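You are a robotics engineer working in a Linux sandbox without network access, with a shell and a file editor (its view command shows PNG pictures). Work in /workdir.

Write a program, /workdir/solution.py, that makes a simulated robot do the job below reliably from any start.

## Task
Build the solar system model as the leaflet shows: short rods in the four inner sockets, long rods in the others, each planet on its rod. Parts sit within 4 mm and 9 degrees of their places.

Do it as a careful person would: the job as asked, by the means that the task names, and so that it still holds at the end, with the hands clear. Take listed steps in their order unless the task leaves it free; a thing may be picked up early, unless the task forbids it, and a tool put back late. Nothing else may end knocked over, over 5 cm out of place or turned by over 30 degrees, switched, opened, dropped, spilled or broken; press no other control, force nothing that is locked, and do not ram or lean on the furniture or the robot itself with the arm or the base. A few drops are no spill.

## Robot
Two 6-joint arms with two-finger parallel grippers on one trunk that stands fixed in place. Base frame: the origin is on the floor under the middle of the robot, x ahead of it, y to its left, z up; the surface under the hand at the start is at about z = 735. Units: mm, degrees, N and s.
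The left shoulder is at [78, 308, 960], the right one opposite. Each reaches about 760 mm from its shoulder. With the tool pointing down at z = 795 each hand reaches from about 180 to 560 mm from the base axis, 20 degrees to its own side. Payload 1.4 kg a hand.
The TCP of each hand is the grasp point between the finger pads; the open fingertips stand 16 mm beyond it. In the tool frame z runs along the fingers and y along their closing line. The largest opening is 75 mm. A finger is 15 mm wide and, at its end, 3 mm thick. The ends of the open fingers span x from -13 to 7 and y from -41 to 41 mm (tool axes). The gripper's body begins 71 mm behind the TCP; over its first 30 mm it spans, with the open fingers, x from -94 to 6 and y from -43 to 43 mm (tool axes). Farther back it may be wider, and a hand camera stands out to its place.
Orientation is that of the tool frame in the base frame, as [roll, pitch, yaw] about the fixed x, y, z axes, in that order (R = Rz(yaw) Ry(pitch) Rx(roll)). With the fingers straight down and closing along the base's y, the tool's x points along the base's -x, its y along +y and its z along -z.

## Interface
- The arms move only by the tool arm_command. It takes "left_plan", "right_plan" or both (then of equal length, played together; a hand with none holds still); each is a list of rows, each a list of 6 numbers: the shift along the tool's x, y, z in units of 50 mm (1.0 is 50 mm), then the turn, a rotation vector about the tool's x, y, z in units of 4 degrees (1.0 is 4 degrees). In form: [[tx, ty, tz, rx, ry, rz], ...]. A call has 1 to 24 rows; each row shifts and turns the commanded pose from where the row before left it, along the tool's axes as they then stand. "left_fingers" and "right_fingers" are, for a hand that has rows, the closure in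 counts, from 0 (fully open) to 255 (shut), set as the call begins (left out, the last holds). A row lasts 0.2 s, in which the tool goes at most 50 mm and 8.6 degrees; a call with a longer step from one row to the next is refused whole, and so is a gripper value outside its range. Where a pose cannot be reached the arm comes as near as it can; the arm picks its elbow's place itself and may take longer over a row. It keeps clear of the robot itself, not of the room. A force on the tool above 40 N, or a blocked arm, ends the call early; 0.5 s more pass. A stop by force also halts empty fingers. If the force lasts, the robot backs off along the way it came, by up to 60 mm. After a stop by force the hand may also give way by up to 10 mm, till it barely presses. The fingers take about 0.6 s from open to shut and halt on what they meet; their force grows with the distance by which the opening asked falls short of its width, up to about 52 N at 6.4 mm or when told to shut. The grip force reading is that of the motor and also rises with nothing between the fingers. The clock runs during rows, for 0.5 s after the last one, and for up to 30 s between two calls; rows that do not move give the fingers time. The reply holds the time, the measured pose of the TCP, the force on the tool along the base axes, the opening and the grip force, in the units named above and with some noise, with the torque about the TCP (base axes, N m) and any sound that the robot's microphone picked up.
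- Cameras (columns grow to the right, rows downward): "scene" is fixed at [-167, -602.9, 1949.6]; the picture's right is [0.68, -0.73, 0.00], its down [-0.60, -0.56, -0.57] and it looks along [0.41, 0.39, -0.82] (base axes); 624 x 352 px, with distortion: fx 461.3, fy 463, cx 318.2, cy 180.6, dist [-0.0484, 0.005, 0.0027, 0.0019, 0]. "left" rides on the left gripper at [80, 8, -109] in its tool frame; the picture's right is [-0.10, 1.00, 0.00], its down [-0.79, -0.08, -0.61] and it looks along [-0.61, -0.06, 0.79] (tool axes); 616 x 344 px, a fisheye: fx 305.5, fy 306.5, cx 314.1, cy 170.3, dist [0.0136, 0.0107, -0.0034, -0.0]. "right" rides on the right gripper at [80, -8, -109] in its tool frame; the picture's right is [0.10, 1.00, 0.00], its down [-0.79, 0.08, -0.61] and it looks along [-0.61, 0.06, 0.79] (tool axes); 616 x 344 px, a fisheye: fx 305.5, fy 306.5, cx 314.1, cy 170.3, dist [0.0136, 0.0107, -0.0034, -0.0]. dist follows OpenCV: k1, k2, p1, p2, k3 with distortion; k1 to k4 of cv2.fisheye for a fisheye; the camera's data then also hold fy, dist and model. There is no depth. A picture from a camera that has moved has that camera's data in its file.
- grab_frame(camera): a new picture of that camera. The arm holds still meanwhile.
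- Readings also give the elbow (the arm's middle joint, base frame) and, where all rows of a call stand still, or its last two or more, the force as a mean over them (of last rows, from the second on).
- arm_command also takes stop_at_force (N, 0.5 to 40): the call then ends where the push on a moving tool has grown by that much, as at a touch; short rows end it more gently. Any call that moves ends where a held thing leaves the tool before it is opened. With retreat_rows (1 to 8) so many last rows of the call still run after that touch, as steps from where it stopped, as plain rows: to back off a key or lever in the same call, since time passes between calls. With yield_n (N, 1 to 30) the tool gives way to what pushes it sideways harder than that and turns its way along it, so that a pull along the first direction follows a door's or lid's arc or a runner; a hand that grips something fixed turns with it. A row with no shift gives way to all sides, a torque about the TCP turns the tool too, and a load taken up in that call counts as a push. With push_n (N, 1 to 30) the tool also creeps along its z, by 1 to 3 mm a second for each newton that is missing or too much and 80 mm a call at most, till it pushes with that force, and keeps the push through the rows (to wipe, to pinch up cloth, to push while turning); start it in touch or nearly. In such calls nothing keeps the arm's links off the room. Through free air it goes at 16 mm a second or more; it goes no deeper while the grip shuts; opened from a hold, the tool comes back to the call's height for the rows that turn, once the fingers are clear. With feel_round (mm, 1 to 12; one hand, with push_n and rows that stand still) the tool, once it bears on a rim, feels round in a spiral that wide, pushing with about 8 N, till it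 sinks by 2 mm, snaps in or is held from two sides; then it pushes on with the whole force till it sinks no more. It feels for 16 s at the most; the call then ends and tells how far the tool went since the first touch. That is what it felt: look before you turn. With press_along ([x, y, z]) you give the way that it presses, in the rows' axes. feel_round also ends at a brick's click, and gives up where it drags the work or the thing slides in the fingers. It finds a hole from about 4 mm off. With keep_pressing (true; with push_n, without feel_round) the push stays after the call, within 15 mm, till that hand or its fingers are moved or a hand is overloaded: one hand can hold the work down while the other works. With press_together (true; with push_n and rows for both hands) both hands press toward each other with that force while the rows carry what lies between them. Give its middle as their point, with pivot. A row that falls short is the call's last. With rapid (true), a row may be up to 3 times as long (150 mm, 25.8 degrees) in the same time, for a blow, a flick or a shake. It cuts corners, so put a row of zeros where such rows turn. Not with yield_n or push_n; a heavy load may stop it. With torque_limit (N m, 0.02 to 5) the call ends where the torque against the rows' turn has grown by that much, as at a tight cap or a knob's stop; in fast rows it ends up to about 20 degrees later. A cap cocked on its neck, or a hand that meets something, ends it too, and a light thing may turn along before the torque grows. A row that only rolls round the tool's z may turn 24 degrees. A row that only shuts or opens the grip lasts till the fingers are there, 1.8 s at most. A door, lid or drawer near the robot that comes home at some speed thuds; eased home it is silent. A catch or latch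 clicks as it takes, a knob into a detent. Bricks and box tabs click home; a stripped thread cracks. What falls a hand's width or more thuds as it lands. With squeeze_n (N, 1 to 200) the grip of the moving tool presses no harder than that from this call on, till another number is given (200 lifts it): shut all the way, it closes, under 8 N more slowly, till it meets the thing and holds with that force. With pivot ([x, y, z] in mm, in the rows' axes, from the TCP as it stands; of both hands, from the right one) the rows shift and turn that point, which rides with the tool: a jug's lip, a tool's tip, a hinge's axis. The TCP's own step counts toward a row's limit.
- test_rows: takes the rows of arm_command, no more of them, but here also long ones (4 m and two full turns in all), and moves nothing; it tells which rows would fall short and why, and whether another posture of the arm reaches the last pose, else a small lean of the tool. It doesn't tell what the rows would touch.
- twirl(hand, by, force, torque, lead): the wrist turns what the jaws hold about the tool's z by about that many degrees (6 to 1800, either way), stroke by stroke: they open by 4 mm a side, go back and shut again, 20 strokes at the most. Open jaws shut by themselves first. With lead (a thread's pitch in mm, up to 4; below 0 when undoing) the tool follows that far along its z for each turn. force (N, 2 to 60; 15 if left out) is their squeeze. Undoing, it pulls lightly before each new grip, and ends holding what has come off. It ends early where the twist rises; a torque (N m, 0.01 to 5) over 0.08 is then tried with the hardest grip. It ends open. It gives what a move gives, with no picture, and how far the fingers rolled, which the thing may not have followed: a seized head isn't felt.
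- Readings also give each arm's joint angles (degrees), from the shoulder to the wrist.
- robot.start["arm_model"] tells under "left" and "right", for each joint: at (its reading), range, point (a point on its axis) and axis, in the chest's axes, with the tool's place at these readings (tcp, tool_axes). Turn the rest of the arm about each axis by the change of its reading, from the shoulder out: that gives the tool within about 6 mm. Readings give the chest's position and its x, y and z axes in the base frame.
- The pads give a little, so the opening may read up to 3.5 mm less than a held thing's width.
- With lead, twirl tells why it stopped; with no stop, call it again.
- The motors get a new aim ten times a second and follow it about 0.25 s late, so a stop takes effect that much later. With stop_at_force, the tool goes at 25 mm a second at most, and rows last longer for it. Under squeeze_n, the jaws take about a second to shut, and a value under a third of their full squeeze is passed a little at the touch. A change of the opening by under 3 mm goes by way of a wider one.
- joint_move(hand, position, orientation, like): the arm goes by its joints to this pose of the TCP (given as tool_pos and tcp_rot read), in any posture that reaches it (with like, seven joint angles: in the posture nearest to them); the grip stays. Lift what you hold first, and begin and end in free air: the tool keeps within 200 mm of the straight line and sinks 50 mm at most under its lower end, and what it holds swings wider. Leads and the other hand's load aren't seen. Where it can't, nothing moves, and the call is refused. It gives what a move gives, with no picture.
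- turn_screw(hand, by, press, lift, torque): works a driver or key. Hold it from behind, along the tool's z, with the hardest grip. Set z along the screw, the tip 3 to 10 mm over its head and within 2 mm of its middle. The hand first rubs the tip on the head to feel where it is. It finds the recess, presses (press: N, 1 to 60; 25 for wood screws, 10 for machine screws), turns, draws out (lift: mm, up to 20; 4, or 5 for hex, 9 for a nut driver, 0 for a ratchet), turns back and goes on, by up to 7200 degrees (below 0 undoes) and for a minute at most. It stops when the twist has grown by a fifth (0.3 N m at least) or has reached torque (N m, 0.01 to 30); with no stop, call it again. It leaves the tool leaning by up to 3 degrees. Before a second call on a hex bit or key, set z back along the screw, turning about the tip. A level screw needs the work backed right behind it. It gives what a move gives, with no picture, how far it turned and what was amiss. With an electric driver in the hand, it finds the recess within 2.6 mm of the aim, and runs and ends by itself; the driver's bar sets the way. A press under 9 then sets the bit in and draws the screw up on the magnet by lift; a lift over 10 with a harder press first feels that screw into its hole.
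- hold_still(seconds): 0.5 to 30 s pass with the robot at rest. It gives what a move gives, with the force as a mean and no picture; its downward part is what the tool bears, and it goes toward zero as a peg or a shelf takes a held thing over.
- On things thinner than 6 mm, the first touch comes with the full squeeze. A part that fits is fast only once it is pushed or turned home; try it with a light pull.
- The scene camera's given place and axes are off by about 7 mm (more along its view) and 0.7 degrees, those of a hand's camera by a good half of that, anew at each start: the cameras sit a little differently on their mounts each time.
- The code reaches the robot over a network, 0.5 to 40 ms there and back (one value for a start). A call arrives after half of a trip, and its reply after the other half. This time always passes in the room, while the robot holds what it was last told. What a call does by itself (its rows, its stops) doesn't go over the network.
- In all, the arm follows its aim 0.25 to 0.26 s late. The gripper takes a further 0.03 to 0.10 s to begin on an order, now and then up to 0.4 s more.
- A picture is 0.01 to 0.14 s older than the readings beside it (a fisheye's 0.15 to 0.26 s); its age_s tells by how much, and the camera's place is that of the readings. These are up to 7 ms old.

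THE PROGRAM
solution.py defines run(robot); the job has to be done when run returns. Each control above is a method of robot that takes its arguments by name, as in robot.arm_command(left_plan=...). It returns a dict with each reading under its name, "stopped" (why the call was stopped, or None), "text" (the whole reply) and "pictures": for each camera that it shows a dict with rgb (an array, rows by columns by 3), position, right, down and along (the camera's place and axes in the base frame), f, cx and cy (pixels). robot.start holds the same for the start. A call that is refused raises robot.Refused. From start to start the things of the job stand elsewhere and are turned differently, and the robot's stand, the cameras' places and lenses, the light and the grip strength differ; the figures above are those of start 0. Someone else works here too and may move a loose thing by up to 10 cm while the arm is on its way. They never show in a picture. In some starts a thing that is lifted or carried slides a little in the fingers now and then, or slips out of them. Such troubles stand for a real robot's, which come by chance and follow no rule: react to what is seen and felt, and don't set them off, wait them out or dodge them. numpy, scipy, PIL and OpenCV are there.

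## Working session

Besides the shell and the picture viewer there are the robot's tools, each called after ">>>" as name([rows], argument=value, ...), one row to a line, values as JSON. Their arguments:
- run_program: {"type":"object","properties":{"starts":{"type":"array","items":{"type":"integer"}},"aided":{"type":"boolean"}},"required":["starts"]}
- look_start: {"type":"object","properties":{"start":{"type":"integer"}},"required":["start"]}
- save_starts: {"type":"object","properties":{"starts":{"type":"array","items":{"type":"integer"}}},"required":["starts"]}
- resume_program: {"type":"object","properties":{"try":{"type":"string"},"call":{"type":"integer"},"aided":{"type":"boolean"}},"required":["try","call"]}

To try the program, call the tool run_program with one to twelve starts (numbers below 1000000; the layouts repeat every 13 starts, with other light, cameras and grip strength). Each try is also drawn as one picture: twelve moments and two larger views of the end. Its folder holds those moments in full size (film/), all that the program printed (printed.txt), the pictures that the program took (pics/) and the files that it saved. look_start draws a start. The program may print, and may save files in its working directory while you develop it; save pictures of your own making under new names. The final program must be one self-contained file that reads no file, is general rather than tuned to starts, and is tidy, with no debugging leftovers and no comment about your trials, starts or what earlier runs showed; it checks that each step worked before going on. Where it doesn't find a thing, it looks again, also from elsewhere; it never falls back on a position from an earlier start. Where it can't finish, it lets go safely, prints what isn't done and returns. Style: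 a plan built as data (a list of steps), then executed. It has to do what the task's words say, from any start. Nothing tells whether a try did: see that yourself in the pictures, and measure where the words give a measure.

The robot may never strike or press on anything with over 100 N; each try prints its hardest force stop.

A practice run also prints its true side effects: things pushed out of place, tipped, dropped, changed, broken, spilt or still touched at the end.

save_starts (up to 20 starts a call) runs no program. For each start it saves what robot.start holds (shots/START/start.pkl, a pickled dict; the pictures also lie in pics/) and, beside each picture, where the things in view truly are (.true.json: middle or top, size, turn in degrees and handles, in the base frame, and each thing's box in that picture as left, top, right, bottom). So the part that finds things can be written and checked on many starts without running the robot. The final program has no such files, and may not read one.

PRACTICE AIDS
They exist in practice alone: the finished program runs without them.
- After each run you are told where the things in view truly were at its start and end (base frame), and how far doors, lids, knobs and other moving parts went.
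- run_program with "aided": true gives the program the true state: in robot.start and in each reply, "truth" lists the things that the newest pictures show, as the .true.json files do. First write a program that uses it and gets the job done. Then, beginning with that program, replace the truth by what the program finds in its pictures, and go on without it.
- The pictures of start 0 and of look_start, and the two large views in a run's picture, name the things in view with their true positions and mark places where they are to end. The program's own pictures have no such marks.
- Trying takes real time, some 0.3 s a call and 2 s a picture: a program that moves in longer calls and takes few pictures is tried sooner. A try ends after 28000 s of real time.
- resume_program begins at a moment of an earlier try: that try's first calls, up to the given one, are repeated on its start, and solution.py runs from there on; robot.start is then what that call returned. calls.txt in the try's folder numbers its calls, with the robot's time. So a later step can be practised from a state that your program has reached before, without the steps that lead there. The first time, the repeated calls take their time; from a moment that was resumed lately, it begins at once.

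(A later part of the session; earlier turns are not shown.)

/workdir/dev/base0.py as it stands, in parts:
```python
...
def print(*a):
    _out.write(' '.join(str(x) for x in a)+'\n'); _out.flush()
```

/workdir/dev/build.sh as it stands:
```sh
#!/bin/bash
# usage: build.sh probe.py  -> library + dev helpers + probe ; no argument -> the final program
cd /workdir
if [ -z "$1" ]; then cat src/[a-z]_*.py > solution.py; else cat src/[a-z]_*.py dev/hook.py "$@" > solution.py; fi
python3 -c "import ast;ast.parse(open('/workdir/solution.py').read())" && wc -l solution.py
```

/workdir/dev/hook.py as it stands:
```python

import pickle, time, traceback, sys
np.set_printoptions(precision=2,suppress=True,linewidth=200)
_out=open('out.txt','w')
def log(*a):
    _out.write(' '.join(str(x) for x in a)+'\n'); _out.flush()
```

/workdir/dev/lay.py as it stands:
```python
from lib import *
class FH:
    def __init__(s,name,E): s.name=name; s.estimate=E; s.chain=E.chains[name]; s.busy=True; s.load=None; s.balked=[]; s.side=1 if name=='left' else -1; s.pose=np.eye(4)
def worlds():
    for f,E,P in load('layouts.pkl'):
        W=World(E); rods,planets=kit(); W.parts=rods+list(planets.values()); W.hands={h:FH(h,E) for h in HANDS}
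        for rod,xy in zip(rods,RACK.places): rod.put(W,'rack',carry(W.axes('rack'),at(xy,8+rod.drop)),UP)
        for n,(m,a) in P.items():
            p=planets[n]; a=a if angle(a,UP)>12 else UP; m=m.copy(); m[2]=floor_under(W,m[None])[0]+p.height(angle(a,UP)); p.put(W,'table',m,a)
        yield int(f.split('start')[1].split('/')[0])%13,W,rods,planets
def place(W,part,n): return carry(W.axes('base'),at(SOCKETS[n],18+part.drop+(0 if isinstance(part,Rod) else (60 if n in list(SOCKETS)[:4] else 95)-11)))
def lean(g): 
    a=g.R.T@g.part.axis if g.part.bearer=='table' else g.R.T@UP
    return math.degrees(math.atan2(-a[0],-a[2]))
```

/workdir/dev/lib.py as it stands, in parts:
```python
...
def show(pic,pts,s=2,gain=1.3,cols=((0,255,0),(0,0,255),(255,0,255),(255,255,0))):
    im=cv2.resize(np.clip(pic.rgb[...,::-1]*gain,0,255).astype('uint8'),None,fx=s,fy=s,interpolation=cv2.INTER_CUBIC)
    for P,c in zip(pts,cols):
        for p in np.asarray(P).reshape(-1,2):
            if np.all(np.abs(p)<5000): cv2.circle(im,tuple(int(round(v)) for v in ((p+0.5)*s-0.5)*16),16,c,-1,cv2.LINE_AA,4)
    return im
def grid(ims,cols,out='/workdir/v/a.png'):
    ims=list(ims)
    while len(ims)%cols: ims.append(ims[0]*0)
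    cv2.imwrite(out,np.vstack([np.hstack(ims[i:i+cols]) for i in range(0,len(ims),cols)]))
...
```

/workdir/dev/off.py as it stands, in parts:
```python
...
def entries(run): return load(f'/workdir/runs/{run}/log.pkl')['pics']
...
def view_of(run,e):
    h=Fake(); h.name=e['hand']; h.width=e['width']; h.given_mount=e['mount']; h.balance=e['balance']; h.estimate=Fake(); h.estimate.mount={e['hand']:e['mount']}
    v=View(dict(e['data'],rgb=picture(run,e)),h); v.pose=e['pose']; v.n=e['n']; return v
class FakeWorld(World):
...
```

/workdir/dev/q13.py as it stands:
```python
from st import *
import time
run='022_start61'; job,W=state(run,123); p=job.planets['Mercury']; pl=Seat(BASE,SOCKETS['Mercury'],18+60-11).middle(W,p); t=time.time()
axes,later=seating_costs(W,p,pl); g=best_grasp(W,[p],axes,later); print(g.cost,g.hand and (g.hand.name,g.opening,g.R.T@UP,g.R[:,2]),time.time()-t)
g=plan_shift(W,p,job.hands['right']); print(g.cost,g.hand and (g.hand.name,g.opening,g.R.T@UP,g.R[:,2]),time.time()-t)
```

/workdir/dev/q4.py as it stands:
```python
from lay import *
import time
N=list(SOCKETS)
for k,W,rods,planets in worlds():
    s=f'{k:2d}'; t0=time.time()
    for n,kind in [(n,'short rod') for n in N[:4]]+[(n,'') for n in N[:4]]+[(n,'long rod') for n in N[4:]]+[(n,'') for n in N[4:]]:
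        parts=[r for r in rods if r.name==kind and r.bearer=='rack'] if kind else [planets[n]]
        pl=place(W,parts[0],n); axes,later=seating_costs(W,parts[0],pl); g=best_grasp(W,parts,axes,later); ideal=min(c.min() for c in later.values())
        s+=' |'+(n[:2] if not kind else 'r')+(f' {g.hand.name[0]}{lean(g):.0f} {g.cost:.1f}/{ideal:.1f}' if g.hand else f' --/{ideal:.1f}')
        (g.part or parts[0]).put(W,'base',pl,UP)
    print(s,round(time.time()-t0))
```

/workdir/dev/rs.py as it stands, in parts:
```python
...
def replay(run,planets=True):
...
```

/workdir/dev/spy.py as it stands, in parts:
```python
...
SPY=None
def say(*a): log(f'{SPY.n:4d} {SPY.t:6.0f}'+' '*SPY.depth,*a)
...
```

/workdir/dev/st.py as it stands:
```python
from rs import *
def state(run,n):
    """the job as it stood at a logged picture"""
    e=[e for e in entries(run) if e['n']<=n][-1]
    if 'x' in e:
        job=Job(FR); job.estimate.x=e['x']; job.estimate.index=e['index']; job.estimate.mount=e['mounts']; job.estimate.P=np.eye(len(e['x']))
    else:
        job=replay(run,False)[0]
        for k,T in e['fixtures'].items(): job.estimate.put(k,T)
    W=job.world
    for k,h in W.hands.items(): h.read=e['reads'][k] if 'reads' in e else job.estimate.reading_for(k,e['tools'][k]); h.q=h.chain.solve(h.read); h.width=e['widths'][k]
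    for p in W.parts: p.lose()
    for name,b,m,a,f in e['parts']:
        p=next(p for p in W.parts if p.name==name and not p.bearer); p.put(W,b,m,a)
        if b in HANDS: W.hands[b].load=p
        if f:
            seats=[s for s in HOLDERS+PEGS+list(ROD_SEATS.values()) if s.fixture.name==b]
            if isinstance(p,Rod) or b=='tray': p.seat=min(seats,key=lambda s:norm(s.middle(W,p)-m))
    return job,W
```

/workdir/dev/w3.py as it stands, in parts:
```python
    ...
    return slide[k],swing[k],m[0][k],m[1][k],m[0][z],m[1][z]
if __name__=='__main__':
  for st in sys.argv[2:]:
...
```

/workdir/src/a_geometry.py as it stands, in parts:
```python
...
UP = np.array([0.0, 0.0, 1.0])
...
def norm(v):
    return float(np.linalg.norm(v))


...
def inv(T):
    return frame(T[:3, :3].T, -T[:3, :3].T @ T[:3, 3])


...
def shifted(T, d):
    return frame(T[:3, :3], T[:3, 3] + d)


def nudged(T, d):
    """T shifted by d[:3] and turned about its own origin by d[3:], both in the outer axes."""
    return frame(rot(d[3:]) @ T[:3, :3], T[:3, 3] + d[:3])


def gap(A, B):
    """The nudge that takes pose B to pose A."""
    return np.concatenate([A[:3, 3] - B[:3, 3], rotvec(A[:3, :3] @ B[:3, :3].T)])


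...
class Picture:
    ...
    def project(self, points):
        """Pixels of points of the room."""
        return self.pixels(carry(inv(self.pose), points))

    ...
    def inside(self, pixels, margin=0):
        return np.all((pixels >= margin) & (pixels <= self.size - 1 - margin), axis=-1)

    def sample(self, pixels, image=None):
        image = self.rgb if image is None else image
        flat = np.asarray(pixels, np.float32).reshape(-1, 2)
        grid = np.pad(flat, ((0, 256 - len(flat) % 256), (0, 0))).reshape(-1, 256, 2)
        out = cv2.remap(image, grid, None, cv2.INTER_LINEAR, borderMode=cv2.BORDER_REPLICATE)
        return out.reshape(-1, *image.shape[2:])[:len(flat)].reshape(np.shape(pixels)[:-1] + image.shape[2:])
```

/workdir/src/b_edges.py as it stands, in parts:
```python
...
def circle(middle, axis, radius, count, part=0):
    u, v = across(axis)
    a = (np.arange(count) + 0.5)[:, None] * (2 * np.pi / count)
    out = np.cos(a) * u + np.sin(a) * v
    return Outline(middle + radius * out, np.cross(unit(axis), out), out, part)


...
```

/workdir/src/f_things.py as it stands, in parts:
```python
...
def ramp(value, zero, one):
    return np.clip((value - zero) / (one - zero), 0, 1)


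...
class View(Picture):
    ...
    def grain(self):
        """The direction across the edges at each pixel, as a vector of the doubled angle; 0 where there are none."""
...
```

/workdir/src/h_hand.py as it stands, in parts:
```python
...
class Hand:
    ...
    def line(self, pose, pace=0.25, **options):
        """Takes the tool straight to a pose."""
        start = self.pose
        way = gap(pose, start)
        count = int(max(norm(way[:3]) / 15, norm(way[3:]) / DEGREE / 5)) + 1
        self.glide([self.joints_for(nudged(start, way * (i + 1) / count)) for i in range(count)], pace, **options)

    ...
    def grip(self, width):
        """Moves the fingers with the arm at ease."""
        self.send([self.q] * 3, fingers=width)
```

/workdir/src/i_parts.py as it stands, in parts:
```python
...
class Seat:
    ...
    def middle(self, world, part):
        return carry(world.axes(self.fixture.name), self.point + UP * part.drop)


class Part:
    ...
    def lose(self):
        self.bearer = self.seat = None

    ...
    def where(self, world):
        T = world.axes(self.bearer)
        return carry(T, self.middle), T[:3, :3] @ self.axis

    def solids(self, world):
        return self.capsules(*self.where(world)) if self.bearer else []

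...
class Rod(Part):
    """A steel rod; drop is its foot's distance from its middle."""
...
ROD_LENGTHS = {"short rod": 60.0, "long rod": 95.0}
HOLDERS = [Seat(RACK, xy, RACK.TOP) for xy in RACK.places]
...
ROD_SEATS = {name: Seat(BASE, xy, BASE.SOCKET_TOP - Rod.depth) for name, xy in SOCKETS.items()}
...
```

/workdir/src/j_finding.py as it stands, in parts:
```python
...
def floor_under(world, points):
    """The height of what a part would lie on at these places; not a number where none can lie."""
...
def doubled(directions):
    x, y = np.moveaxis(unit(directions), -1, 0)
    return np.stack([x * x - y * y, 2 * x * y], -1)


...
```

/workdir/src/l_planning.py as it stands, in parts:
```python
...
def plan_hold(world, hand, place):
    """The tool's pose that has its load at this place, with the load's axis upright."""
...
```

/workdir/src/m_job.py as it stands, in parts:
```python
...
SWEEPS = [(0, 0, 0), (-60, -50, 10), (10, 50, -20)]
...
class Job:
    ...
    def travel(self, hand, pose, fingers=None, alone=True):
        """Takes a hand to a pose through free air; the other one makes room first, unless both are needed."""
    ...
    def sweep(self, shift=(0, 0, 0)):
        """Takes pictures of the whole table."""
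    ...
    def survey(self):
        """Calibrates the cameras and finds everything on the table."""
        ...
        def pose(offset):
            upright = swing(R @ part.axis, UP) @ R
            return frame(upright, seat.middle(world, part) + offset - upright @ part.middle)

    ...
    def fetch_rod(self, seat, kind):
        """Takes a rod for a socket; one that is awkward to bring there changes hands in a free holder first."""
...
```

```bash
cd /workdir/dev; sed -i "s/        W=World(E); rods/        E.chains={h:Chain(load(glob.glob('\/workdir\/shots\/*\/start.pkl')[0])['arm_model'][h],np.array([0,0,960.])) for h in HANDS}\n        W=World(E); rods/" lay.py; sed -i 's/state(run,123)/state(run,125)/' q13.py; python q13.py & python q4.py; wait
```

```text
16.72676328561719 ('right', 32.0, array([ 0.26,  0.  , -0.97]), array([-0.26,  0.  , -0.97])) 1.4550487995147705
16.349723675291145 ('right', 32.0, array([ 0.13,  0.  , -0.99]), array([-0.13,  0.  , -0.99])) 3.906015157699585
 0 |r l15 0.3/0.2 |r r15 0.3/0.1 |r l15 0.3/0.1 |r r30 0.6/0.1 |Me r7 0.8/0.3 |Ve r7 0.2/0.1 |Ea r-0 0.5/0.1 |Ma r7 0.7/0.2 |r l30 0.3/0.3 |r r45 2.6/0.3 |r l15 0.0/0.0 |r l45 2.5/0.0 |Ju r30 0.9/0.3 |Sa r30 0.8/0.3 |Ur r7 0.6/0.0 |Ne r30 2.8/0.0 9
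 1 |r l7 0.2/0.1 |r l7 0.2/0.1 |r l15 0.3/0.1 |r l23 0.4/0.2 |Me l38 3.2/0.3 |Ve r38 2.8/0.1 |Ea l30 2.1/0.1 |Ma l23 1.1/0.2 |r l23 0.1/0.1 |r l38 1.1/1.1 |r l15 0.0/0.0 |r l23 0.3/0.0 |Ju l53 4.8/0.1 |Sa r45 5.2/1.1 |Ur l38 3.1/0.0 |Ne r23 0.1/0.0 6
 2 |r l7 0.2/0.1 |r l7 0.2/0.1 |r l15 0.3/0.1 |r l23 0.4/0.2 |Me r30 1.6/0.3 |Ve r30 2.1/0.1 |Ea r15 0.9/0.1 |Ma r15 1.1/0.2 |r l15 0.0/0.0 |r l30 0.3/0.3 |r l7 0.0/0.0 |r l15 0.0/0.0 |Ju r45 3.6/0.0 |Sa r38 1.8/0.3 |Ur l23 2.0/0.0 |Ne r15 1.0/0.0 8
 3 |r l7 0.2/0.1 |r l7 0.2/0.1 |r l7 0.3/0.1 |r l23 0.4/0.2 |Me l-0 0.6/0.3 |Ve r15 0.9/0.1 |Ea l-0 2.7/0.1 |Ma l23 1.1/0.2 |r l15 0.0/0.0 |r l30 0.3/0.3 |r l7 0.0/0.0 |r l15 0.0/0.0 |Ju r53 6.6/0.0 |Sa l30 18.1/0.3 |Ur r38 3.1/0.0 |Ne r38 3.0/0.0 7
 4 |r l15 0.3/0.1 |r l23 0.4/0.1 |r l7 0.2/0.1 |r l38 1.5/0.1 |Me r30 1.5/0.3 |Ve r45 5.1/0.1 |Ea r15 0.8/0.1 |Ma r15 0.9/0.2 |r l30 0.3/0.3 |r l45 2.6/1.0 |r l7 0.0/0.0 |r l30 0.3/0.0 |Ju r45 3.0/0.3 |Sa r38 1.7/1.1 |Ur r-30 2.2/0.0 |Ne r45 3.6/0.0 7
 5 |r l7 0.2/0.1 |r l7 0.2/0.1 |r l7 0.3/0.1 |r l23 0.4/0.1 |Me r-0 0.6/0.3 |Ve r-0 0.6/0.1 |Ea r-7 0.6/0.1 |Ma r-15 2.7/0.2 |r l15 0.0/0.0 |r l30 0.3/0.0 |r l7 0.0/0.0 |r l23 0.1/0.0 |Ju r23 0.1/0.0 |Sa r7 0.3/0.0 |Ur r-0 0.6/0.0 |Ne r-0 0.5/0.0 8
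 6 |r l-0 0.2/0.1 |r l-0 0.2/0.1 |r l7 0.3/0.1 |r l15 0.5/0.1 |Me r-7 1.5/0.3 |Ve r-0 0.5/0.1 |Ea r-15 1.3/0.1 |Ma r-30 9.4/0.2 |r l7 0.0/0.0 |r l23 0.1/0.0 |r l7 0.0/0.0 |r l15 0.0/0.0 |Ju r30 0.3/0.0 |Sa r15 0.5/0.0 |Ur r-7 1.0/0.0 |Ne r-15 1.4/0.0 8
 7 |r l7 0.2/0.1 |r l7 0.2/0.1 |r l15 0.3/0.1 |r l15 0.3/0.1 |Me r23 1.3/0.3 |Ve r15 0.8/0.1 |Ea r-23 1.3/0.1 |Ma r-7 1.2/0.2 |r l7 0.0/0.0 |r l23 0.1/0.1 |r l7 0.0/0.0 |r l15 0.0/0.0 |Ju l38 1.2/0.0 |Sa r30 0.3/0.1 |Ur l15 1.0/0.0 |Ne r7 0.0/0.0 8
 8 |r l7 0.2/0.1 |r l7 0.2/0.1 |r l7 0.3/0.1 |r l15 0.3/0.1 |Me r23 1.1/0.3 |Ve r7 0.6/0.1 |Ea r-7 0.9/0.1 |Ma r-0 1.0/0.2 |r l7 0.0/0.0 |r l23 0.1/0.1 |r l7 0.0/0.0 |r l7 0.0/0.0 |Ju r38 1.1/0.0 |Sa r30 0.8/0.1 |Ur l-0 0.4/0.0 |Ne r-15 1.4/0.0 10
 9 |r l7 0.2/0.1 |r l7 0.2/0.1 |r l15 0.3/0.1 |r l15 0.3/0.1 |Me r-15 8.9/0.3 |Ve r-0 0.6/0.1 |Ea r7 0.9/0.1 |Ma r7 0.7/0.2 |r l7 0.0/0.0 |r l23 0.2/0.2 |r l7 0.0/0.0 |r l15 0.0/0.0 |Ju r38 1.1/0.0 |Sa r30 0.8/0.3 |Ur l15 1.3/0.0 |Ne r23 1.9/0.0 9
10 |r l7 0.2/0.1 |r l7 0.2/0.1 |r l15 0.3/0.1 |r l23 0.4/0.1 |Me r7 0.7/0.3 |Ve r15 1.4/0.1 |Ea r-0 0.5/0.1 |Ma r-15 1.6/0.2 |r l15 0.0/0.0 |r l30 0.3/0.1 |r l7 0.0/0.0 |r l23 0.2/0.0 |Ju r30 0.3/0.0 |Sa r23 0.5/0.1 |Ur r7 0.7/0.0 |Ne r23 1.8/0.0 8
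11 |r l7 0.2/0.1 |r l15 0.3/0.1 |r l7 0.2/0.1 |r l30 0.6/0.1 |Me r23 1.1/0.3 |Ve r15 0.8/0.1 |Ea r15 1.2/0.1 |Ma r15 0.9/0.2 |r l15 0.0/0.0 |r l30 0.9/0.9 |r l7 0.0/0.0 |r l30 0.3/0.0 |Ju r38 2.3/0.0 |Sa r38 1.7/1.1 |Ur r-23 1.5/0.0 |Ne r38 3.0/0.0 7
12 |r l7 0.2/0.1 |r l7 0.2/0.1 |r l15 0.3/0.1 |r l15 0.3/0.1 |Me l-0 0.6/0.3 |Ve r7 0.6/0.1 |Ea r7 0.7/0.1 |Ma r15 0.9/0.2 |r l7 0.0/0.0 |r l23 0.1/0.1 |r l7 0.0/0.0 |r l15 0.0/0.0 |Ju r38 2.4/0.0 |Sa r30 1.1/0.1 |Ur r-23 1.8/0.0 |Ne r15 1.6/0.0 7
```

```bash
cd /workdir; cat > dev/p13.py <<'E'
def dev_run(robot):
    job=Job(robot); job.survey(); W=job.world; rng=np.random.default_rng(int(robot.start['right_tool_pos'][0]*10))
    for k,(name,kind) in enumerate([('Mercury','short rod'),('Jupiter','long rod'),('Mars','short rod'),('Saturn','long rod'),('Venus','short rod'),('Neptune','long rod')]):
        seat=ROD_SEATS[name]; h=job.fetch_rod(seat,kind); rod=h.load
        goal=shifted(plan_hold(W,h,seat.middle(W,rod)),UP*45); a=h.pose; s=(0.0,0.25,0.5,0.75,0.9,0.12)[k]
        if s: job.travel(h,shifted(nudged(a,gap(goal,a)*s),UP*25))
        h.grip(20); rod.lose(); h.load=None; h.line(shifted(h.pose,UP*30))
    job.sweep(); job.sweep(SWEEPS[1])
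    for t in SPY.truth:
        if 'rod' in t['name']: say({k:v for k,v in t.items() if k!='box'})
E
dev/build.sh dev/spy.py dev/p13.py
```

```text
2377 solution.py
```

>>> run_program(starts=[0,5,10,12], aided=true)

```text
start 0: the program ran to its end; ended at 279 s after 138 calls; force stops 0; side effects: none; picture: runs/023_start0/film.png
truly, at the start (base frame, mm): solar system base middle [468.0, -73.0, 766.0], turned -87.0 degrees; short rod middle [363.0, 181.0, 773.0], turned -86.0 degrees; small grey planet middle [384.0, -384.0, 754.0], turned -58.0 degrees; short rod middle [367.0, 121.0, 773.0], turned -86.0 degrees; cream planet middle [481.0, -335.0, 766.0], turned -94.0 degrees; short rod middle [422.0, 185.0, 773.0], turned -86.0 degrees; blue and green planet middle [297.0, -435.0, 758.0], turned -39.0 degrees; short rod middle [427.0, 125.0, 773.0], turned -86.0 degrees; red planet middle [336.0, -354.0, 756.0], turned 4.0 degrees; long rod middle [482.0, 189.0, 790.0], turned -86.0 degrees; striped orange planet middle [598.0, -189.0, 760.0], turned -19.0 degrees; long rod middle [487.0, 130.0, 790.0], turned -86.0 degrees; ringed yellow planet middle [486.0, -444.0, 762.0], turned 90.0 degrees; long rod middle [542.0, 194.0, 790.0], turned -86.0 degrees; teal planet middle [282.0, -241.0, 753.0], turned 5.0 degrees; long rod middle [546.0, 134.0, 790.0], turned -86.0 degrees
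truly, at the end (base frame, mm): solar system base middle [468.0, -73.0, 766.0], turned -87.0 degrees; short rod middle [424.0, -98.0, 783.0], turned -118.0 degrees; small grey planet middle [384.0, -384.0, 754.0], turned -58.0 degrees; short rod middle [372.0, 148.0, 747.0], turned 43.0 degrees; cream planet middle [481.0, -335.0, 766.0], turned -94.0 degrees; short rod middle [423.0, 187.0, 773.0], turned -87.0 degrees; blue and green planet middle [297.0, -435.0, 758.0], turned -39.0 degrees; short rod middle [468.0, -13.0, 783.0], turned -104.0 degrees; red planet middle [336.0, -354.0, 756.0], turned 4.0 degrees; long rod middle [375.0, 83.0, 782.0], turned -100.0 degrees; striped orange planet middle [598.0, -189.0, 760.0], turned -19.0 degrees; long rod middle [552.0, -43.0, 800.0], turned -102.0 degrees; ringed yellow planet middle [486.0, -444.0, 762.0], turned 90.0 degrees; long rod middle [543.0, 195.0, 790.0], turned -86.0 degrees; teal planet middle [282.0, -241.0, 753.0], turned 5.0 degrees; long rod middle [543.0, 102.0, 782.0], turned -88.0 degrees

start 5: the program ran to its end; ended at 218 s after 107 calls; force stops 0; side effects: none; picture: runs/023_start5/film.png
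truly, at the start (base frame, mm): solar system base middle [374.0, -17.0, 766.0], turned -91.0 degrees; short rod middle [301.0, 242.0, 773.0], turned -91.0 degrees; small grey planet middle [282.0, -437.0, 746.0], turned 73.0 degrees; short rod middle [301.0, 182.0, 773.0], turned -91.0 degrees; cream planet middle [415.0, -252.0, 758.0], turned -170.0 degrees; short rod middle [361.0, 242.0, 773.0], turned -91.0 degrees; blue and green planet middle [251.0, -348.0, 758.0], turned -19.0 degrees; short rod middle [361.0, 182.0, 773.0], turned -91.0 degrees; red planet middle [230.0, -257.0, 748.0], turned 143.0 degrees; long rod middle [421.0, 241.0, 790.0], turned -91.0 degrees; striped orange planet middle [509.0, -277.0, 776.0], turned -90.0 degrees; long rod middle [421.0, 181.0, 790.0], turned -91.0 degrees; ringed yellow planet middle [494.0, -445.0, 754.0], turned 169.0 degrees; long rod middle [481.0, 240.0, 790.0], turned -91.0 degrees; teal planet middle [337.0, -258.0, 761.0], turned 6.0 degrees; long rod middle [481.0, 180.0, 790.0], turned -91.0 degrees
truly, at the end (base frame, mm): solar system base middle [374.0, -17.0, 766.0], turned -91.0 degrees; short rod middle [278.0, 257.0, 747.0], turned 87.0 degrees; small grey planet middle [282.0, -437.0, 746.0], turned 73.0 degrees; short rod middle [299.0, 179.0, 773.0], turned -90.0 degrees; cream planet middle [415.0, -252.0, 758.0], turned -170.0 degrees; short rod middle [334.0, -40.0, 783.0], turned -127.0 degrees; blue and green planet middle [251.0, -348.0, 758.0], turned -19.0 degrees; short rod middle [398.0, 64.0, 757.0], turned -37.0 degrees; red planet middle [230.0, -257.0, 748.0], turned 143.0 degrees; long rod middle [470.0, 192.0, 747.0], turned -89.0 degrees; striped orange planet middle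 [509.0, -277.0, 776.0], turned -90.0 degrees; long rod middle [408.0, 141.0, 782.0], turned -95.0 degrees; ringed yellow planet middle [494.0, -445.0, 754.0], turned 169.0 degrees; long rod middle [486.0, -30.0, 757.0], turned -166.0 degrees; teal planet middle [337.0, -258.0, 761.0], turned 6.0 degrees; long rod middle [479.0, 178.0, 790.0], turned -91.0 degrees

start 10: the program ran to its end; ended at 214 s after 107 calls; force stops 0; side effects: none; picture: runs/023_start10/film.png
truly, at the start (base frame, mm): solar system base middle [409.0, -24.0, 766.0], turned -91.0 degrees; short rod middle [308.0, 253.0, 773.0], turned -94.0 degrees; small grey planet middle [322.0, -444.0, 746.0], turned 78.0 degrees; short rod middle [304.0, 194.0, 773.0], turned -94.0 degrees; cream planet middle [408.0, -214.0, 750.0], turned 67.0 degrees; short rod middle [368.0, 249.0, 773.0], turned -94.0 degrees; blue and green planet middle [255.0, -317.0, 758.0], turned -113.0 degrees; short rod middle [364.0, 189.0, 773.0], turned -94.0 degrees; red planet middle [227.0, -237.0, 748.0], turned -147.0 degrees; long rod middle [428.0, 244.0, 790.0], turned -94.0 degrees; striped orange planet middle [526.0, -300.0, 768.0], turned -179.0 degrees; long rod middle [424.0, 185.0, 790.0], turned -94.0 degrees; ringed yellow planet middle [455.0, -459.0, 754.0], turned 167.0 degrees; long rod middle [488.0, 240.0, 790.0], turned -94.0 degrees; teal planet middle [352.0, -301.0, 761.0], turned -137.0 degrees; long rod middle [483.0, 180.0, 790.0], turned -94.0 degrees
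truly, at the end (base frame, mm): solar system base middle [409.0, -24.0, 766.0], turned -91.0 degrees; short rod middle [334.0, 250.0, 763.0], turned -98.0 degrees; small grey planet middle [322.0, -444.0, 746.0], turned 78.0 degrees; short rod middle [362.0, -50.0, 783.0], turned -121.0 degrees; cream planet middle [408.0, -214.0, 750.0], turned 67.0 degrees; short rod middle [405.0, 73.0, 783.0], turned -114.0 degrees; blue and green planet middle [255.0, -317.0, 758.0], turned -113.0 degrees; short rod middle [364.0, 189.0, 773.0], turned -94.0 degrees; red planet middle [227.0, -237.0, 748.0], turned -147.0 degrees; long rod middle [439.0, 198.0, 790.0], turned -99.0 degrees; striped orange planet middle [526.0, -300.0, 768.0], turned -179.0 degrees; long rod middle [417.0, 147.0, 782.0], turned -98.0 degrees; ringed yellow planet middle [455.0, -459.0, 754.0], turned 167.0 degrees; long rod middle [505.0, 12.0, 800.0], turned -117.0 degrees; teal planet middle [352.0, -301.0, 761.0], turned -137.0 degrees; long rod middle [483.0, 180.0, 790.0], turned -94.0 degrees

start 12: the program ran to its end; ended at 219 s after 107 calls; force stops 0; side effects: none; picture: runs/023_start12/film.png
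truly, at the start (base frame, mm): solar system base middle [416.0, 64.0, 766.0], turned -89.0 degrees; short rod middle [311.0, 332.0, 773.0], turned -94.0 degrees; small grey planet middle [237.0, -80.0, 746.0], turned -82.0 degrees; short rod middle [307.0, 273.0, 773.0], turned -94.0 degrees; cream planet middle [456.0, -254.0, 758.0], turned -179.0 degrees; short rod middle [371.0, 328.0, 773.0], turned -94.0 degrees; blue and green planet middle [246.0, -329.0, 750.0], turned -99.0 degrees; short rod middle [367.0, 268.0, 773.0], turned -94.0 degrees; red planet middle [292.0, -154.0, 756.0], turned -26.0 degrees; long rod middle [431.0, 324.0, 790.0], turned -94.0 degrees; striped orange planet middle [576.0, -106.0, 759.0], turned 142.0 degrees; long rod middle [426.0, 264.0, 790.0], turned -94.0 degrees; ringed yellow planet middle [531.0, -297.0, 762.0], turned -135.0 degrees; long rod middle [490.0, 320.0, 790.0], turned -94.0 degrees; teal planet middle [305.0, -248.0, 761.0], turned -169.0 degrees; long rod middle [486.0, 260.0, 790.0], turned -94.0 degrees
truly, at the end (base frame, mm): solar system base middle [416.0, 64.0, 766.0], turned -89.0 degrees; short rod middle [311.0, 333.0, 773.0], turned -95.0 degrees; small grey planet middle [237.0, -80.0, 746.0], turned -82.0 degrees; short rod middle [371.0, 39.0, 783.0], turned -125.0 degrees; cream planet middle [456.0, -254.0, 758.0], turned -179.0 degrees; short rod middle [371.0, 328.0, 773.0], turned -95.0 degrees; blue and green planet middle [246.0, -329.0, 750.0], turned -99.0 degrees; short rod middle [409.0, 127.0, 783.0], turned -109.0 degrees; red planet middle [292.0, -154.0, 756.0], turned -26.0 degrees; long rod middle [498.0, 104.0, 800.0], turned -117.0 degrees; striped orange planet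 middle [576.0, -106.0, 759.0], turned 142.0 degrees; long rod middle [421.0, 227.0, 782.0], turned -99.0 degrees; ringed yellow planet middle [531.0, -297.0, 762.0], turned -135.0 degrees; long rod middle [486.0, 275.0, 790.0], turned -100.0 degrees; teal planet middle [305.0, -248.0, 761.0], turned -169.0 degrees; long rod middle [486.0, 260.0, 790.0], turned -94.0 degrees
```

```bash
cd /workdir/dev; cat > r1.py <<'E'
from off import *
ims=[]
for st,k in ((5,-10),(5,-9),(5,-8),(0,-10),(10,-9),(10,-8)):
    run=f'023_start{st}'; e=entries(run)[k]; v=view_of(run,e); ims.append(show(v,[],1.4,1.15))
grid(ims,2)
E
python r1.py; tail -9 ../runs/023_start5/out.txt | cut -c1-220
```

```text
 107    218 {'name': 'short rod', 'centre': [278.0, 257.0, 747.0], 'size': [8.0, 8.0, 60.0], 'yaw': 87.0, 'tilt': 90, 'foot_top_z': [741.0, 753.0]}
 107    218 {'name': 'short rod', 'centre': [299.0, 179.0, 773.0], 'size': [8.0, 8.0, 60.0], 'yaw': -90.0, 'tilt': 0, 'foot_top_z': [743.0, 803.0]}
 107    218 {'name': 'short rod', 'centre': [334.0, -40.0, 783.0], 'size': [8.0, 8.0, 60.0], 'yaw': -127.0, 'tilt': 0, 'foot_top_z': [753.0, 813.0]}
 107    218 {'name': 'short rod', 'centre': [398.0, 64.0, 757.0], 'size': [8.0, 8.0, 60.0], 'yaw': -37.0, 'tilt': 90, 'foot_top_z': [752.0, 762.0]}
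 107    218 {'name': 'long rod', 'centre': [470.0, 192.0, 747.0], 'size': [8.0, 8.0, 95.0], 'yaw': -89.0, 'tilt': 90, 'foot_top_z': [742.0, 752.0]}
 107    218 {'name': 'long rod', 'centre': [408.0, 141.0, 782.0], 'size': [8.0, 8.0, 95.0], 'yaw': -95.0, 'tilt': 0, 'foot_top_z': [735.0, 830.0]}
 107    218 {'name': 'long rod', 'centre': [486.0, -30.0, 757.0], 'size': [8.0, 8.0, 95.0], 'yaw': -166.0, 'tilt': 90, 'foot_top_z': [752.0, 762.0]}
 107    218 {'name': 'long rod', 'centre': [479.0, 178.0, 790.0], 'size': [8.0, 8.0, 95.0], 'yaw': -91.0, 'tilt': 0, 'foot_top_z': [743.0, 838.0]}
 107    218 END cpu 33 undone ['a short rod in the socket of Mercury', 'a short rod in the socket of Venus', 'a short rod in the socket of Earth', 'a short rod in the socket of Mars', 'Mercury on its rod', 'Venus on its 
```

View /workdir/v/a.png

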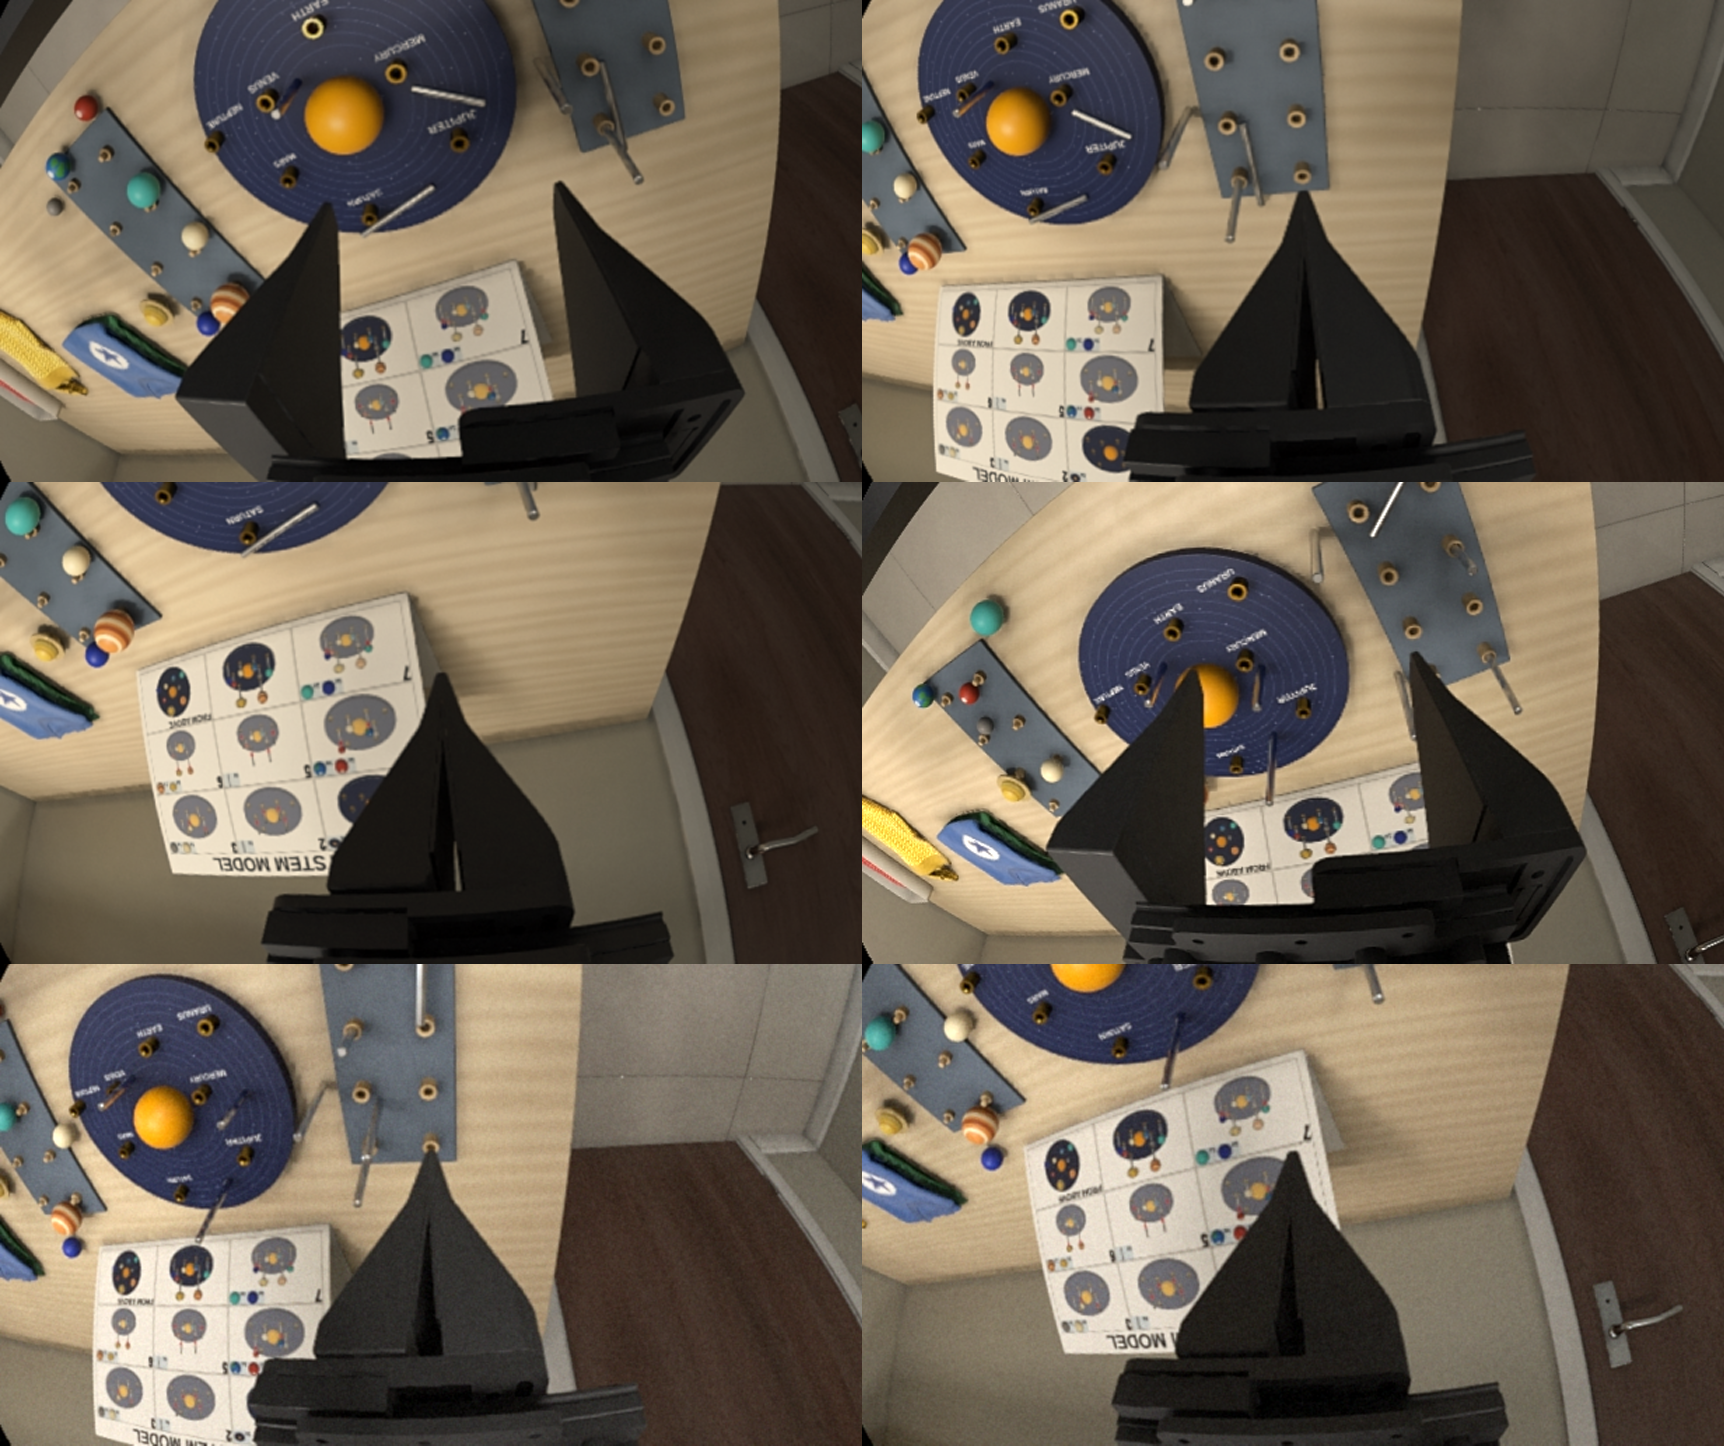

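```bash
cd /workdir; sed -n 100,178p src/a_geometry.py; cat > dev/r2.py <<'E'
from off import *
import time,lib
def streaks(view):
    """The direction across thin strips in the picture, as a vector of the doubled angle; 0 where there are none."""
    logs = cv2.GaussianBlur(np.log(view.rgb + 12), (0, 0), 1.2)
    disc = cv2.getStructuringElement(cv2.MORPH_ELLIPSE, (13, 13))
    thin = cv2.morphologyEx(logs, cv2.MORPH_CLOSE, disc) - cv2.morphologyEx(logs, cv2.MORPH_OPEN, disc)
    return view.grain() * ramp(thin.max(2), 0.05, 0.3)[..., None]

def rod_scores(world, views, rod, middles, axes):
    """How much it looks as if the rod had these places and axes (1 at best)."""
    along = np.concatenate([np.linspace(4 - rod.drop, rod.drop - 4, 8), np.array([-1, 1]) * (rod.drop + 9)])
    weights = np.array([1.0] * 8 + [-1.5] * 2)
    points = middles[:, None] + along[:, None] * axes[:, None]
    total, count = np.zeros((2, len(middles)))
    for view in views:
        pixels = view.project(points)
        normals = -doubled(pixels[:, -1:] - pixels[:, -2:-1])
        seen = view.inside(pixels, 3) & (view.sample(pixels, view.known) < 0.5)
        total += (np.maximum(np.sum(view.sample(pixels, view.streaks) * normals, -1),-.2) * seen) @ weights
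        count += seen[:, :8].sum(1)
    return total / (count + 8)

def search_rod(world, views, rod):
    grid = np.mgrid[170:760:3.0, -520:560:3.0, 0:1].reshape(3, -1).T
    grid[:, 2] = floor_under(world, grid)
    grid = grid[np.isfinite(grid[:, 2])]
    for view in views:
        view.streaks, view.known = streaks(view), view.blocked.copy()
        for a, b, radius in world.solids([rod]):
            ends = view.project(np.array([a, b])); 
            if view.inside(ends,-60).all():
                size = 2 * view.focal[0] * (radius + 2) / norm(b - view.pose[:3, 3])
                cv2.line(view.known, *np.int32(np.round(ends)).tolist(), 1, int(size) + 1)
    M,A,S=[],[],[]
    for height, axes in ((rod.drop, UP[None]), (rod.radius, circle(np.zeros(3), UP, 1, 48).points[:24])):
        middles = grid + UP * height
        strength = sum(np.linalg.norm(view.sample(px, view.streaks),axis=1) * view.inside(px)*(view.sample(px, view.known) < 0.5) for view in views for px in [view.project(middles)])
        middles = middles[np.argsort(-strength)[:6000 if len(axes)>1 else 30000]]
        for axis in axes:
            M.append(middles); A.append(np.tile(axis,(len(middles),1))); S.append(rod_scores(world,views,rod,M[-1],A[-1]))
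    M,A,S=map(np.concatenate,(M,A,S)); found=[]
    while len(found)<7:
        k=np.argmax(S); found.append((S[k],M[k],A[k])); S[np.linalg.norm(M-M[k],axis=1)<20]=-9
    return found
def truths(run):
    out=[]
    for l in open(f'/workdir/runs/{run}/out.txt'):
        if "'name'" in l: out.append(eval(l[l.index('{'):]))
    T=[]
    for e in entries(run)[-14:]:
        for t in e['truth']:
            if 'rod' in t['name'] and not any(norm(np.subtract(t['centre'],u['centre']))<3 for u in T): T.append(t)
    return T
if __name__=='__main__':
  for st in (0,5,10,12):
    run=f'023_start{st}'; E=entries(run)[-14:-7]; V=[view_of(run,e) for e in E]; W=FakeWorld(E[-1]); T=truths(run)
    known=[p.where(W)[0] for p in W.parts]; T=[t for t in T if min(norm(t['centre']-k) for k in known)>8]
    for kind,L in ROD_LENGTHS.items():
        t0=time.time(); F=search_rod(W,V,Rod(kind,L)); s=''
        for sc,m,a in F:
            t=min(T,key=lambda t:norm(t['centre']-m)); d=norm(t['centre']-m)
            s+=f" {sc:.2f}{'|' if a[2] else '_'}"+(f"{t['name'][0]}{d:.0f}" if d<25 else f'?{m[:2].round().astype(int).tolist()}')
        print(st,kind,sum(t['name']==kind for t in T),s,round(time.time()-t0))
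E
cd dev; python r2.py
```

```text
def aimed(yaw, pitch, roll=0.0):
    """Tool axes: fingers down, leaned forward by pitch towards the heading yaw, rolled about the fingers."""
    return turn(UP, yaw) @ turn([0, 1, 0], -pitch) @ np.diag([-1.0, 1.0, -1.0]) @ turn(UP, roll)


class Picture:
    """A camera picture with its lens; points and rays are in the camera's axes."""

    def __init__(self, data):
        self.rgb = np.asarray(data["rgb"], np.float32)
        self.size = np.array(self.rgb.shape[1::-1])
        self.focal = np.array([data["f"], data.get("fy", data["f"])], float)
        self.middle = np.array([data["cx"], data["cy"]], float)
        self.dist = np.asarray(data.get("dist", np.zeros(5)), float)
        self.fisheye = data.get("model") == "fisheye"
        u, _, vt = np.linalg.svd(np.column_stack([data["right"], data["down"], data["along"]]))
        self.given = frame(u @ vt, data["position"])
        self.pose = self.given

    def _bend(self, theta):
        k, t = self.dist, theta * theta
        return theta * (1 + t * (k[0] + t * (k[1] + t * (k[2] + t * k[3]))))

    def _distort(self, xy):
        k1, k2, p1, p2, k3 = self.dist[:5]
        x, y = xy[..., 0], xy[..., 1]
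        r2 = np.minimum(x * x + y * y, 2.0)
        radial = 1 + r2 * (k1 + r2 * (k2 + r2 * k3))
        return np.stack([x * radial + 2 * p1 * x * y + p2 * (r2 + 2 * x * x),
                         y * radial + p1 * (r2 + 2 * y * y) + 2 * p2 * x * y], -1)

    def pixels(self, points):
        P = np.asarray(points, float)
        if self.fisheye:
            r = np.maximum(np.hypot(P[..., 0], P[..., 1]), 1e-9)
            xy = P[..., :2] * (self._bend(np.minimum(np.arctan2(r, P[..., 2]), 1.6)) / r)[..., None]
        else:
            xy = self._distort(P[..., :2] / np.maximum(P[..., 2:], 1e-3))
        return xy * self.focal + self.middle

    def rays(self, pixels):
        seen = (np.asarray(pixels, float) - self.middle) / self.focal
        if self.fisheye:
            r = np.maximum(np.linalg.norm(seen, axis=-1), 1e-9)
            theta = r.copy()
            for _ in range(8):
                theta = theta + 0.9 * (r - self._bend(theta))
            return np.concatenate([seen * (np.sin(theta) / r)[..., None], np.cos(theta)[..., None]], -1)
        xy = seen.copy()
        for _ in range(8):
            xy = xy + seen - self._distort(xy)
        return unit(np.concatenate([xy, np.ones_like(xy[..., :1])], -1))

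    def project(self, points):
        """Pixels of points of the room."""
        return self.pixels(carry(inv(self.pose), points))

    def on_plane(self, pixels, z):
        """Where the rays of these pixels meet the level plane at height z."""
        d = self.rays(pixels) @ self.pose[:3, :3].T
        return self.pose[:3, 3] + d * ((z - self.pose[2, 3]) / np.minimum(d[..., 2:], -1e-3))

    def inside(self, pixels, margin=0):
        return np.all((pixels >= margin) & (pixels <= self.size - 1 - margin), axis=-1)

    def sample(self, pixels, image=None):
        image = self.rgb if image is None else image
        flat = np.asarray(pixels, np.float32).reshape(-1, 2)
        grid = np.pad(flat, ((0, 256 - len(flat) % 256), (0, 0))).reshape(-1, 256, 2)
        out = cv2.remap(image, grid, None, cv2.INTER_LINEAR, borderMode=cv2.BORDER_REPLICATE)
        return out.reshape(-1, *image.shape[2:])[:len(flat)].reshape(np.shape(pixels)[:-1] + image.shape[2:])
0 short rod 3  0.69_s4 0.52|s4 0.50|l10 0.49_?[425, -166] 0.48_?[431, -4] 0.47_?[470, 71] 0.46_?[506, -1] 6
0 long rod 3  0.52|l10 0.50|l6 0.45_s19 0.45|l4 0.43_?[440, -43] 0.43_?[458, 71] 0.41_?[422, -157] 6
5 short rod 4  0.77_l20 0.73_s10 0.66_l2 0.61_?[368, 134] 0.61_l22 0.55_?[518, -31] 0.54_l23 7
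5 long rod 4  0.73_l3 0.63_l23 0.58_s10 0.53_?[353, 134] 0.47_?[479, -229] 0.47_l21 0.46_?[392, 131] 5
10 short rod 3  0.47_?[452, -427] 0.47_?[383, 20] 0.43_?[368, -229] 0.43_?[362, -121] 0.43_?[506, -298] 0.42_?[452, 38] 0.42_?[449, -397] 7
10 long rod 3  0.49|l4 0.49_?[479, -235] 0.44_?[365, -229] 0.43_?[383, -1] 0.42_?[314, 26] 0.38_?[356, -97] 0.37_?[512, -334] 6
12 short rod 3  0.61_?[506, -478] 0.60_?[527, -490] 0.58_?[626, -484] 0.54_?[548, -208] 0.54_?[467, 230] 0.53_?[578, -487] 0.53_?[605, -484] 7
12 long rod 3  0.61_?[611, -484] 0.61_?[521, -478] 0.61_?[542, -484] 0.54_?[632, -484] 0.52_?[566, -481] 0.51_?[521, -499] 0.50_?[587, -481] 7
```

```bash
cd /workdir/dev; python - <<'E'
s=open('r2.py').read()
s=s.replace('def search_rod(world, views, rod):','def search_rod(world, views, rod, before):')
s=s.replace('''    M,A,S=[],[],[]
''','''    for view in before: view.streaks, view.known = streaks(view), view.blocked
    M,A,S=[],[],[]
''')
s=s.replace('''    M,A,S=map(np.concatenate,(M,A,S)); found=[]
''','''    M,A,S=map(np.concatenate,(M,A,S)); found=[]
    k=np.argsort(-S)[:20000]; M,A,S=M[k],A[k],S[k]
    B=np.max([rod_scores(world,before,rod,M+d,A) for d in 2.0*np.array([[0,0,0],[1,0,0],[-1,0,0],[0,1,0],[0,-1,0]])],0)
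    H=np.min([np.linalg.norm(M-h.middle(world,rod),axis=1) for h in HOLDERS],0)<5
    S=S-np.maximum(B,0)*~H
''')
s=s.replace("F=search_rod(W,V,Rod(kind,L))","F=search_rod(W,V,Rod(kind,L),B)")
s=s.replace("    known=[p.where","    from rs import replay; job,B,_=replay(run,False); B=[job.world.place(b) for b in B]; D=W.axes('base')@inv(job.world.axes('base'))\n    for b in B: b.pose=D@b.pose\n    known=[p.where")
open('r2.py','w').write(s)
E
python r2.py
```

```text
0 short rod 3  0.69_s4 0.47|s3 0.41|l18 0.37|l11 0.37_s23 0.35|s4 0.30_s20 10
0 long rod 3  0.50|l6 0.45_s19 0.45|l4 0.44|l5 0.38_s5 0.31|s17 0.30_?[395, 131] 8
5 short rod 4  0.74_l20 0.73_s10 0.54_l2 0.42_l22 0.42_?[479, 8] 0.42_?[446, 200] 0.38_l23 7
5 long rod 4  0.64_l3 0.55_s12 0.55_l23 0.44_s17 0.43_?[476, 11] 0.37_l21 0.36_l13 6
10 short rod 3  0.37|l18 0.34_s25 0.33|s5 0.32|s6 0.31|l18 0.29_?[170, -139] 0.27_?[509, 227] 8
10 long rod 3  0.49|l4 0.33|l4 0.27_?[323, 269] 0.27|?[320, 248] 0.25_?[170, -142] 0.24_s25 0.24|s18 7
12 short rod 3  0.46|s5 0.36|l18 0.34|s5 0.30|s3 0.29|l17 0.26_?[467, 230] 0.25|?[527, 293] 5
12 long rod 3  0.46|l4 0.35|l7 0.35|l8 0.25|s17 0.23|l17 0.22|s18 0.20|?[404, 98] 10
```

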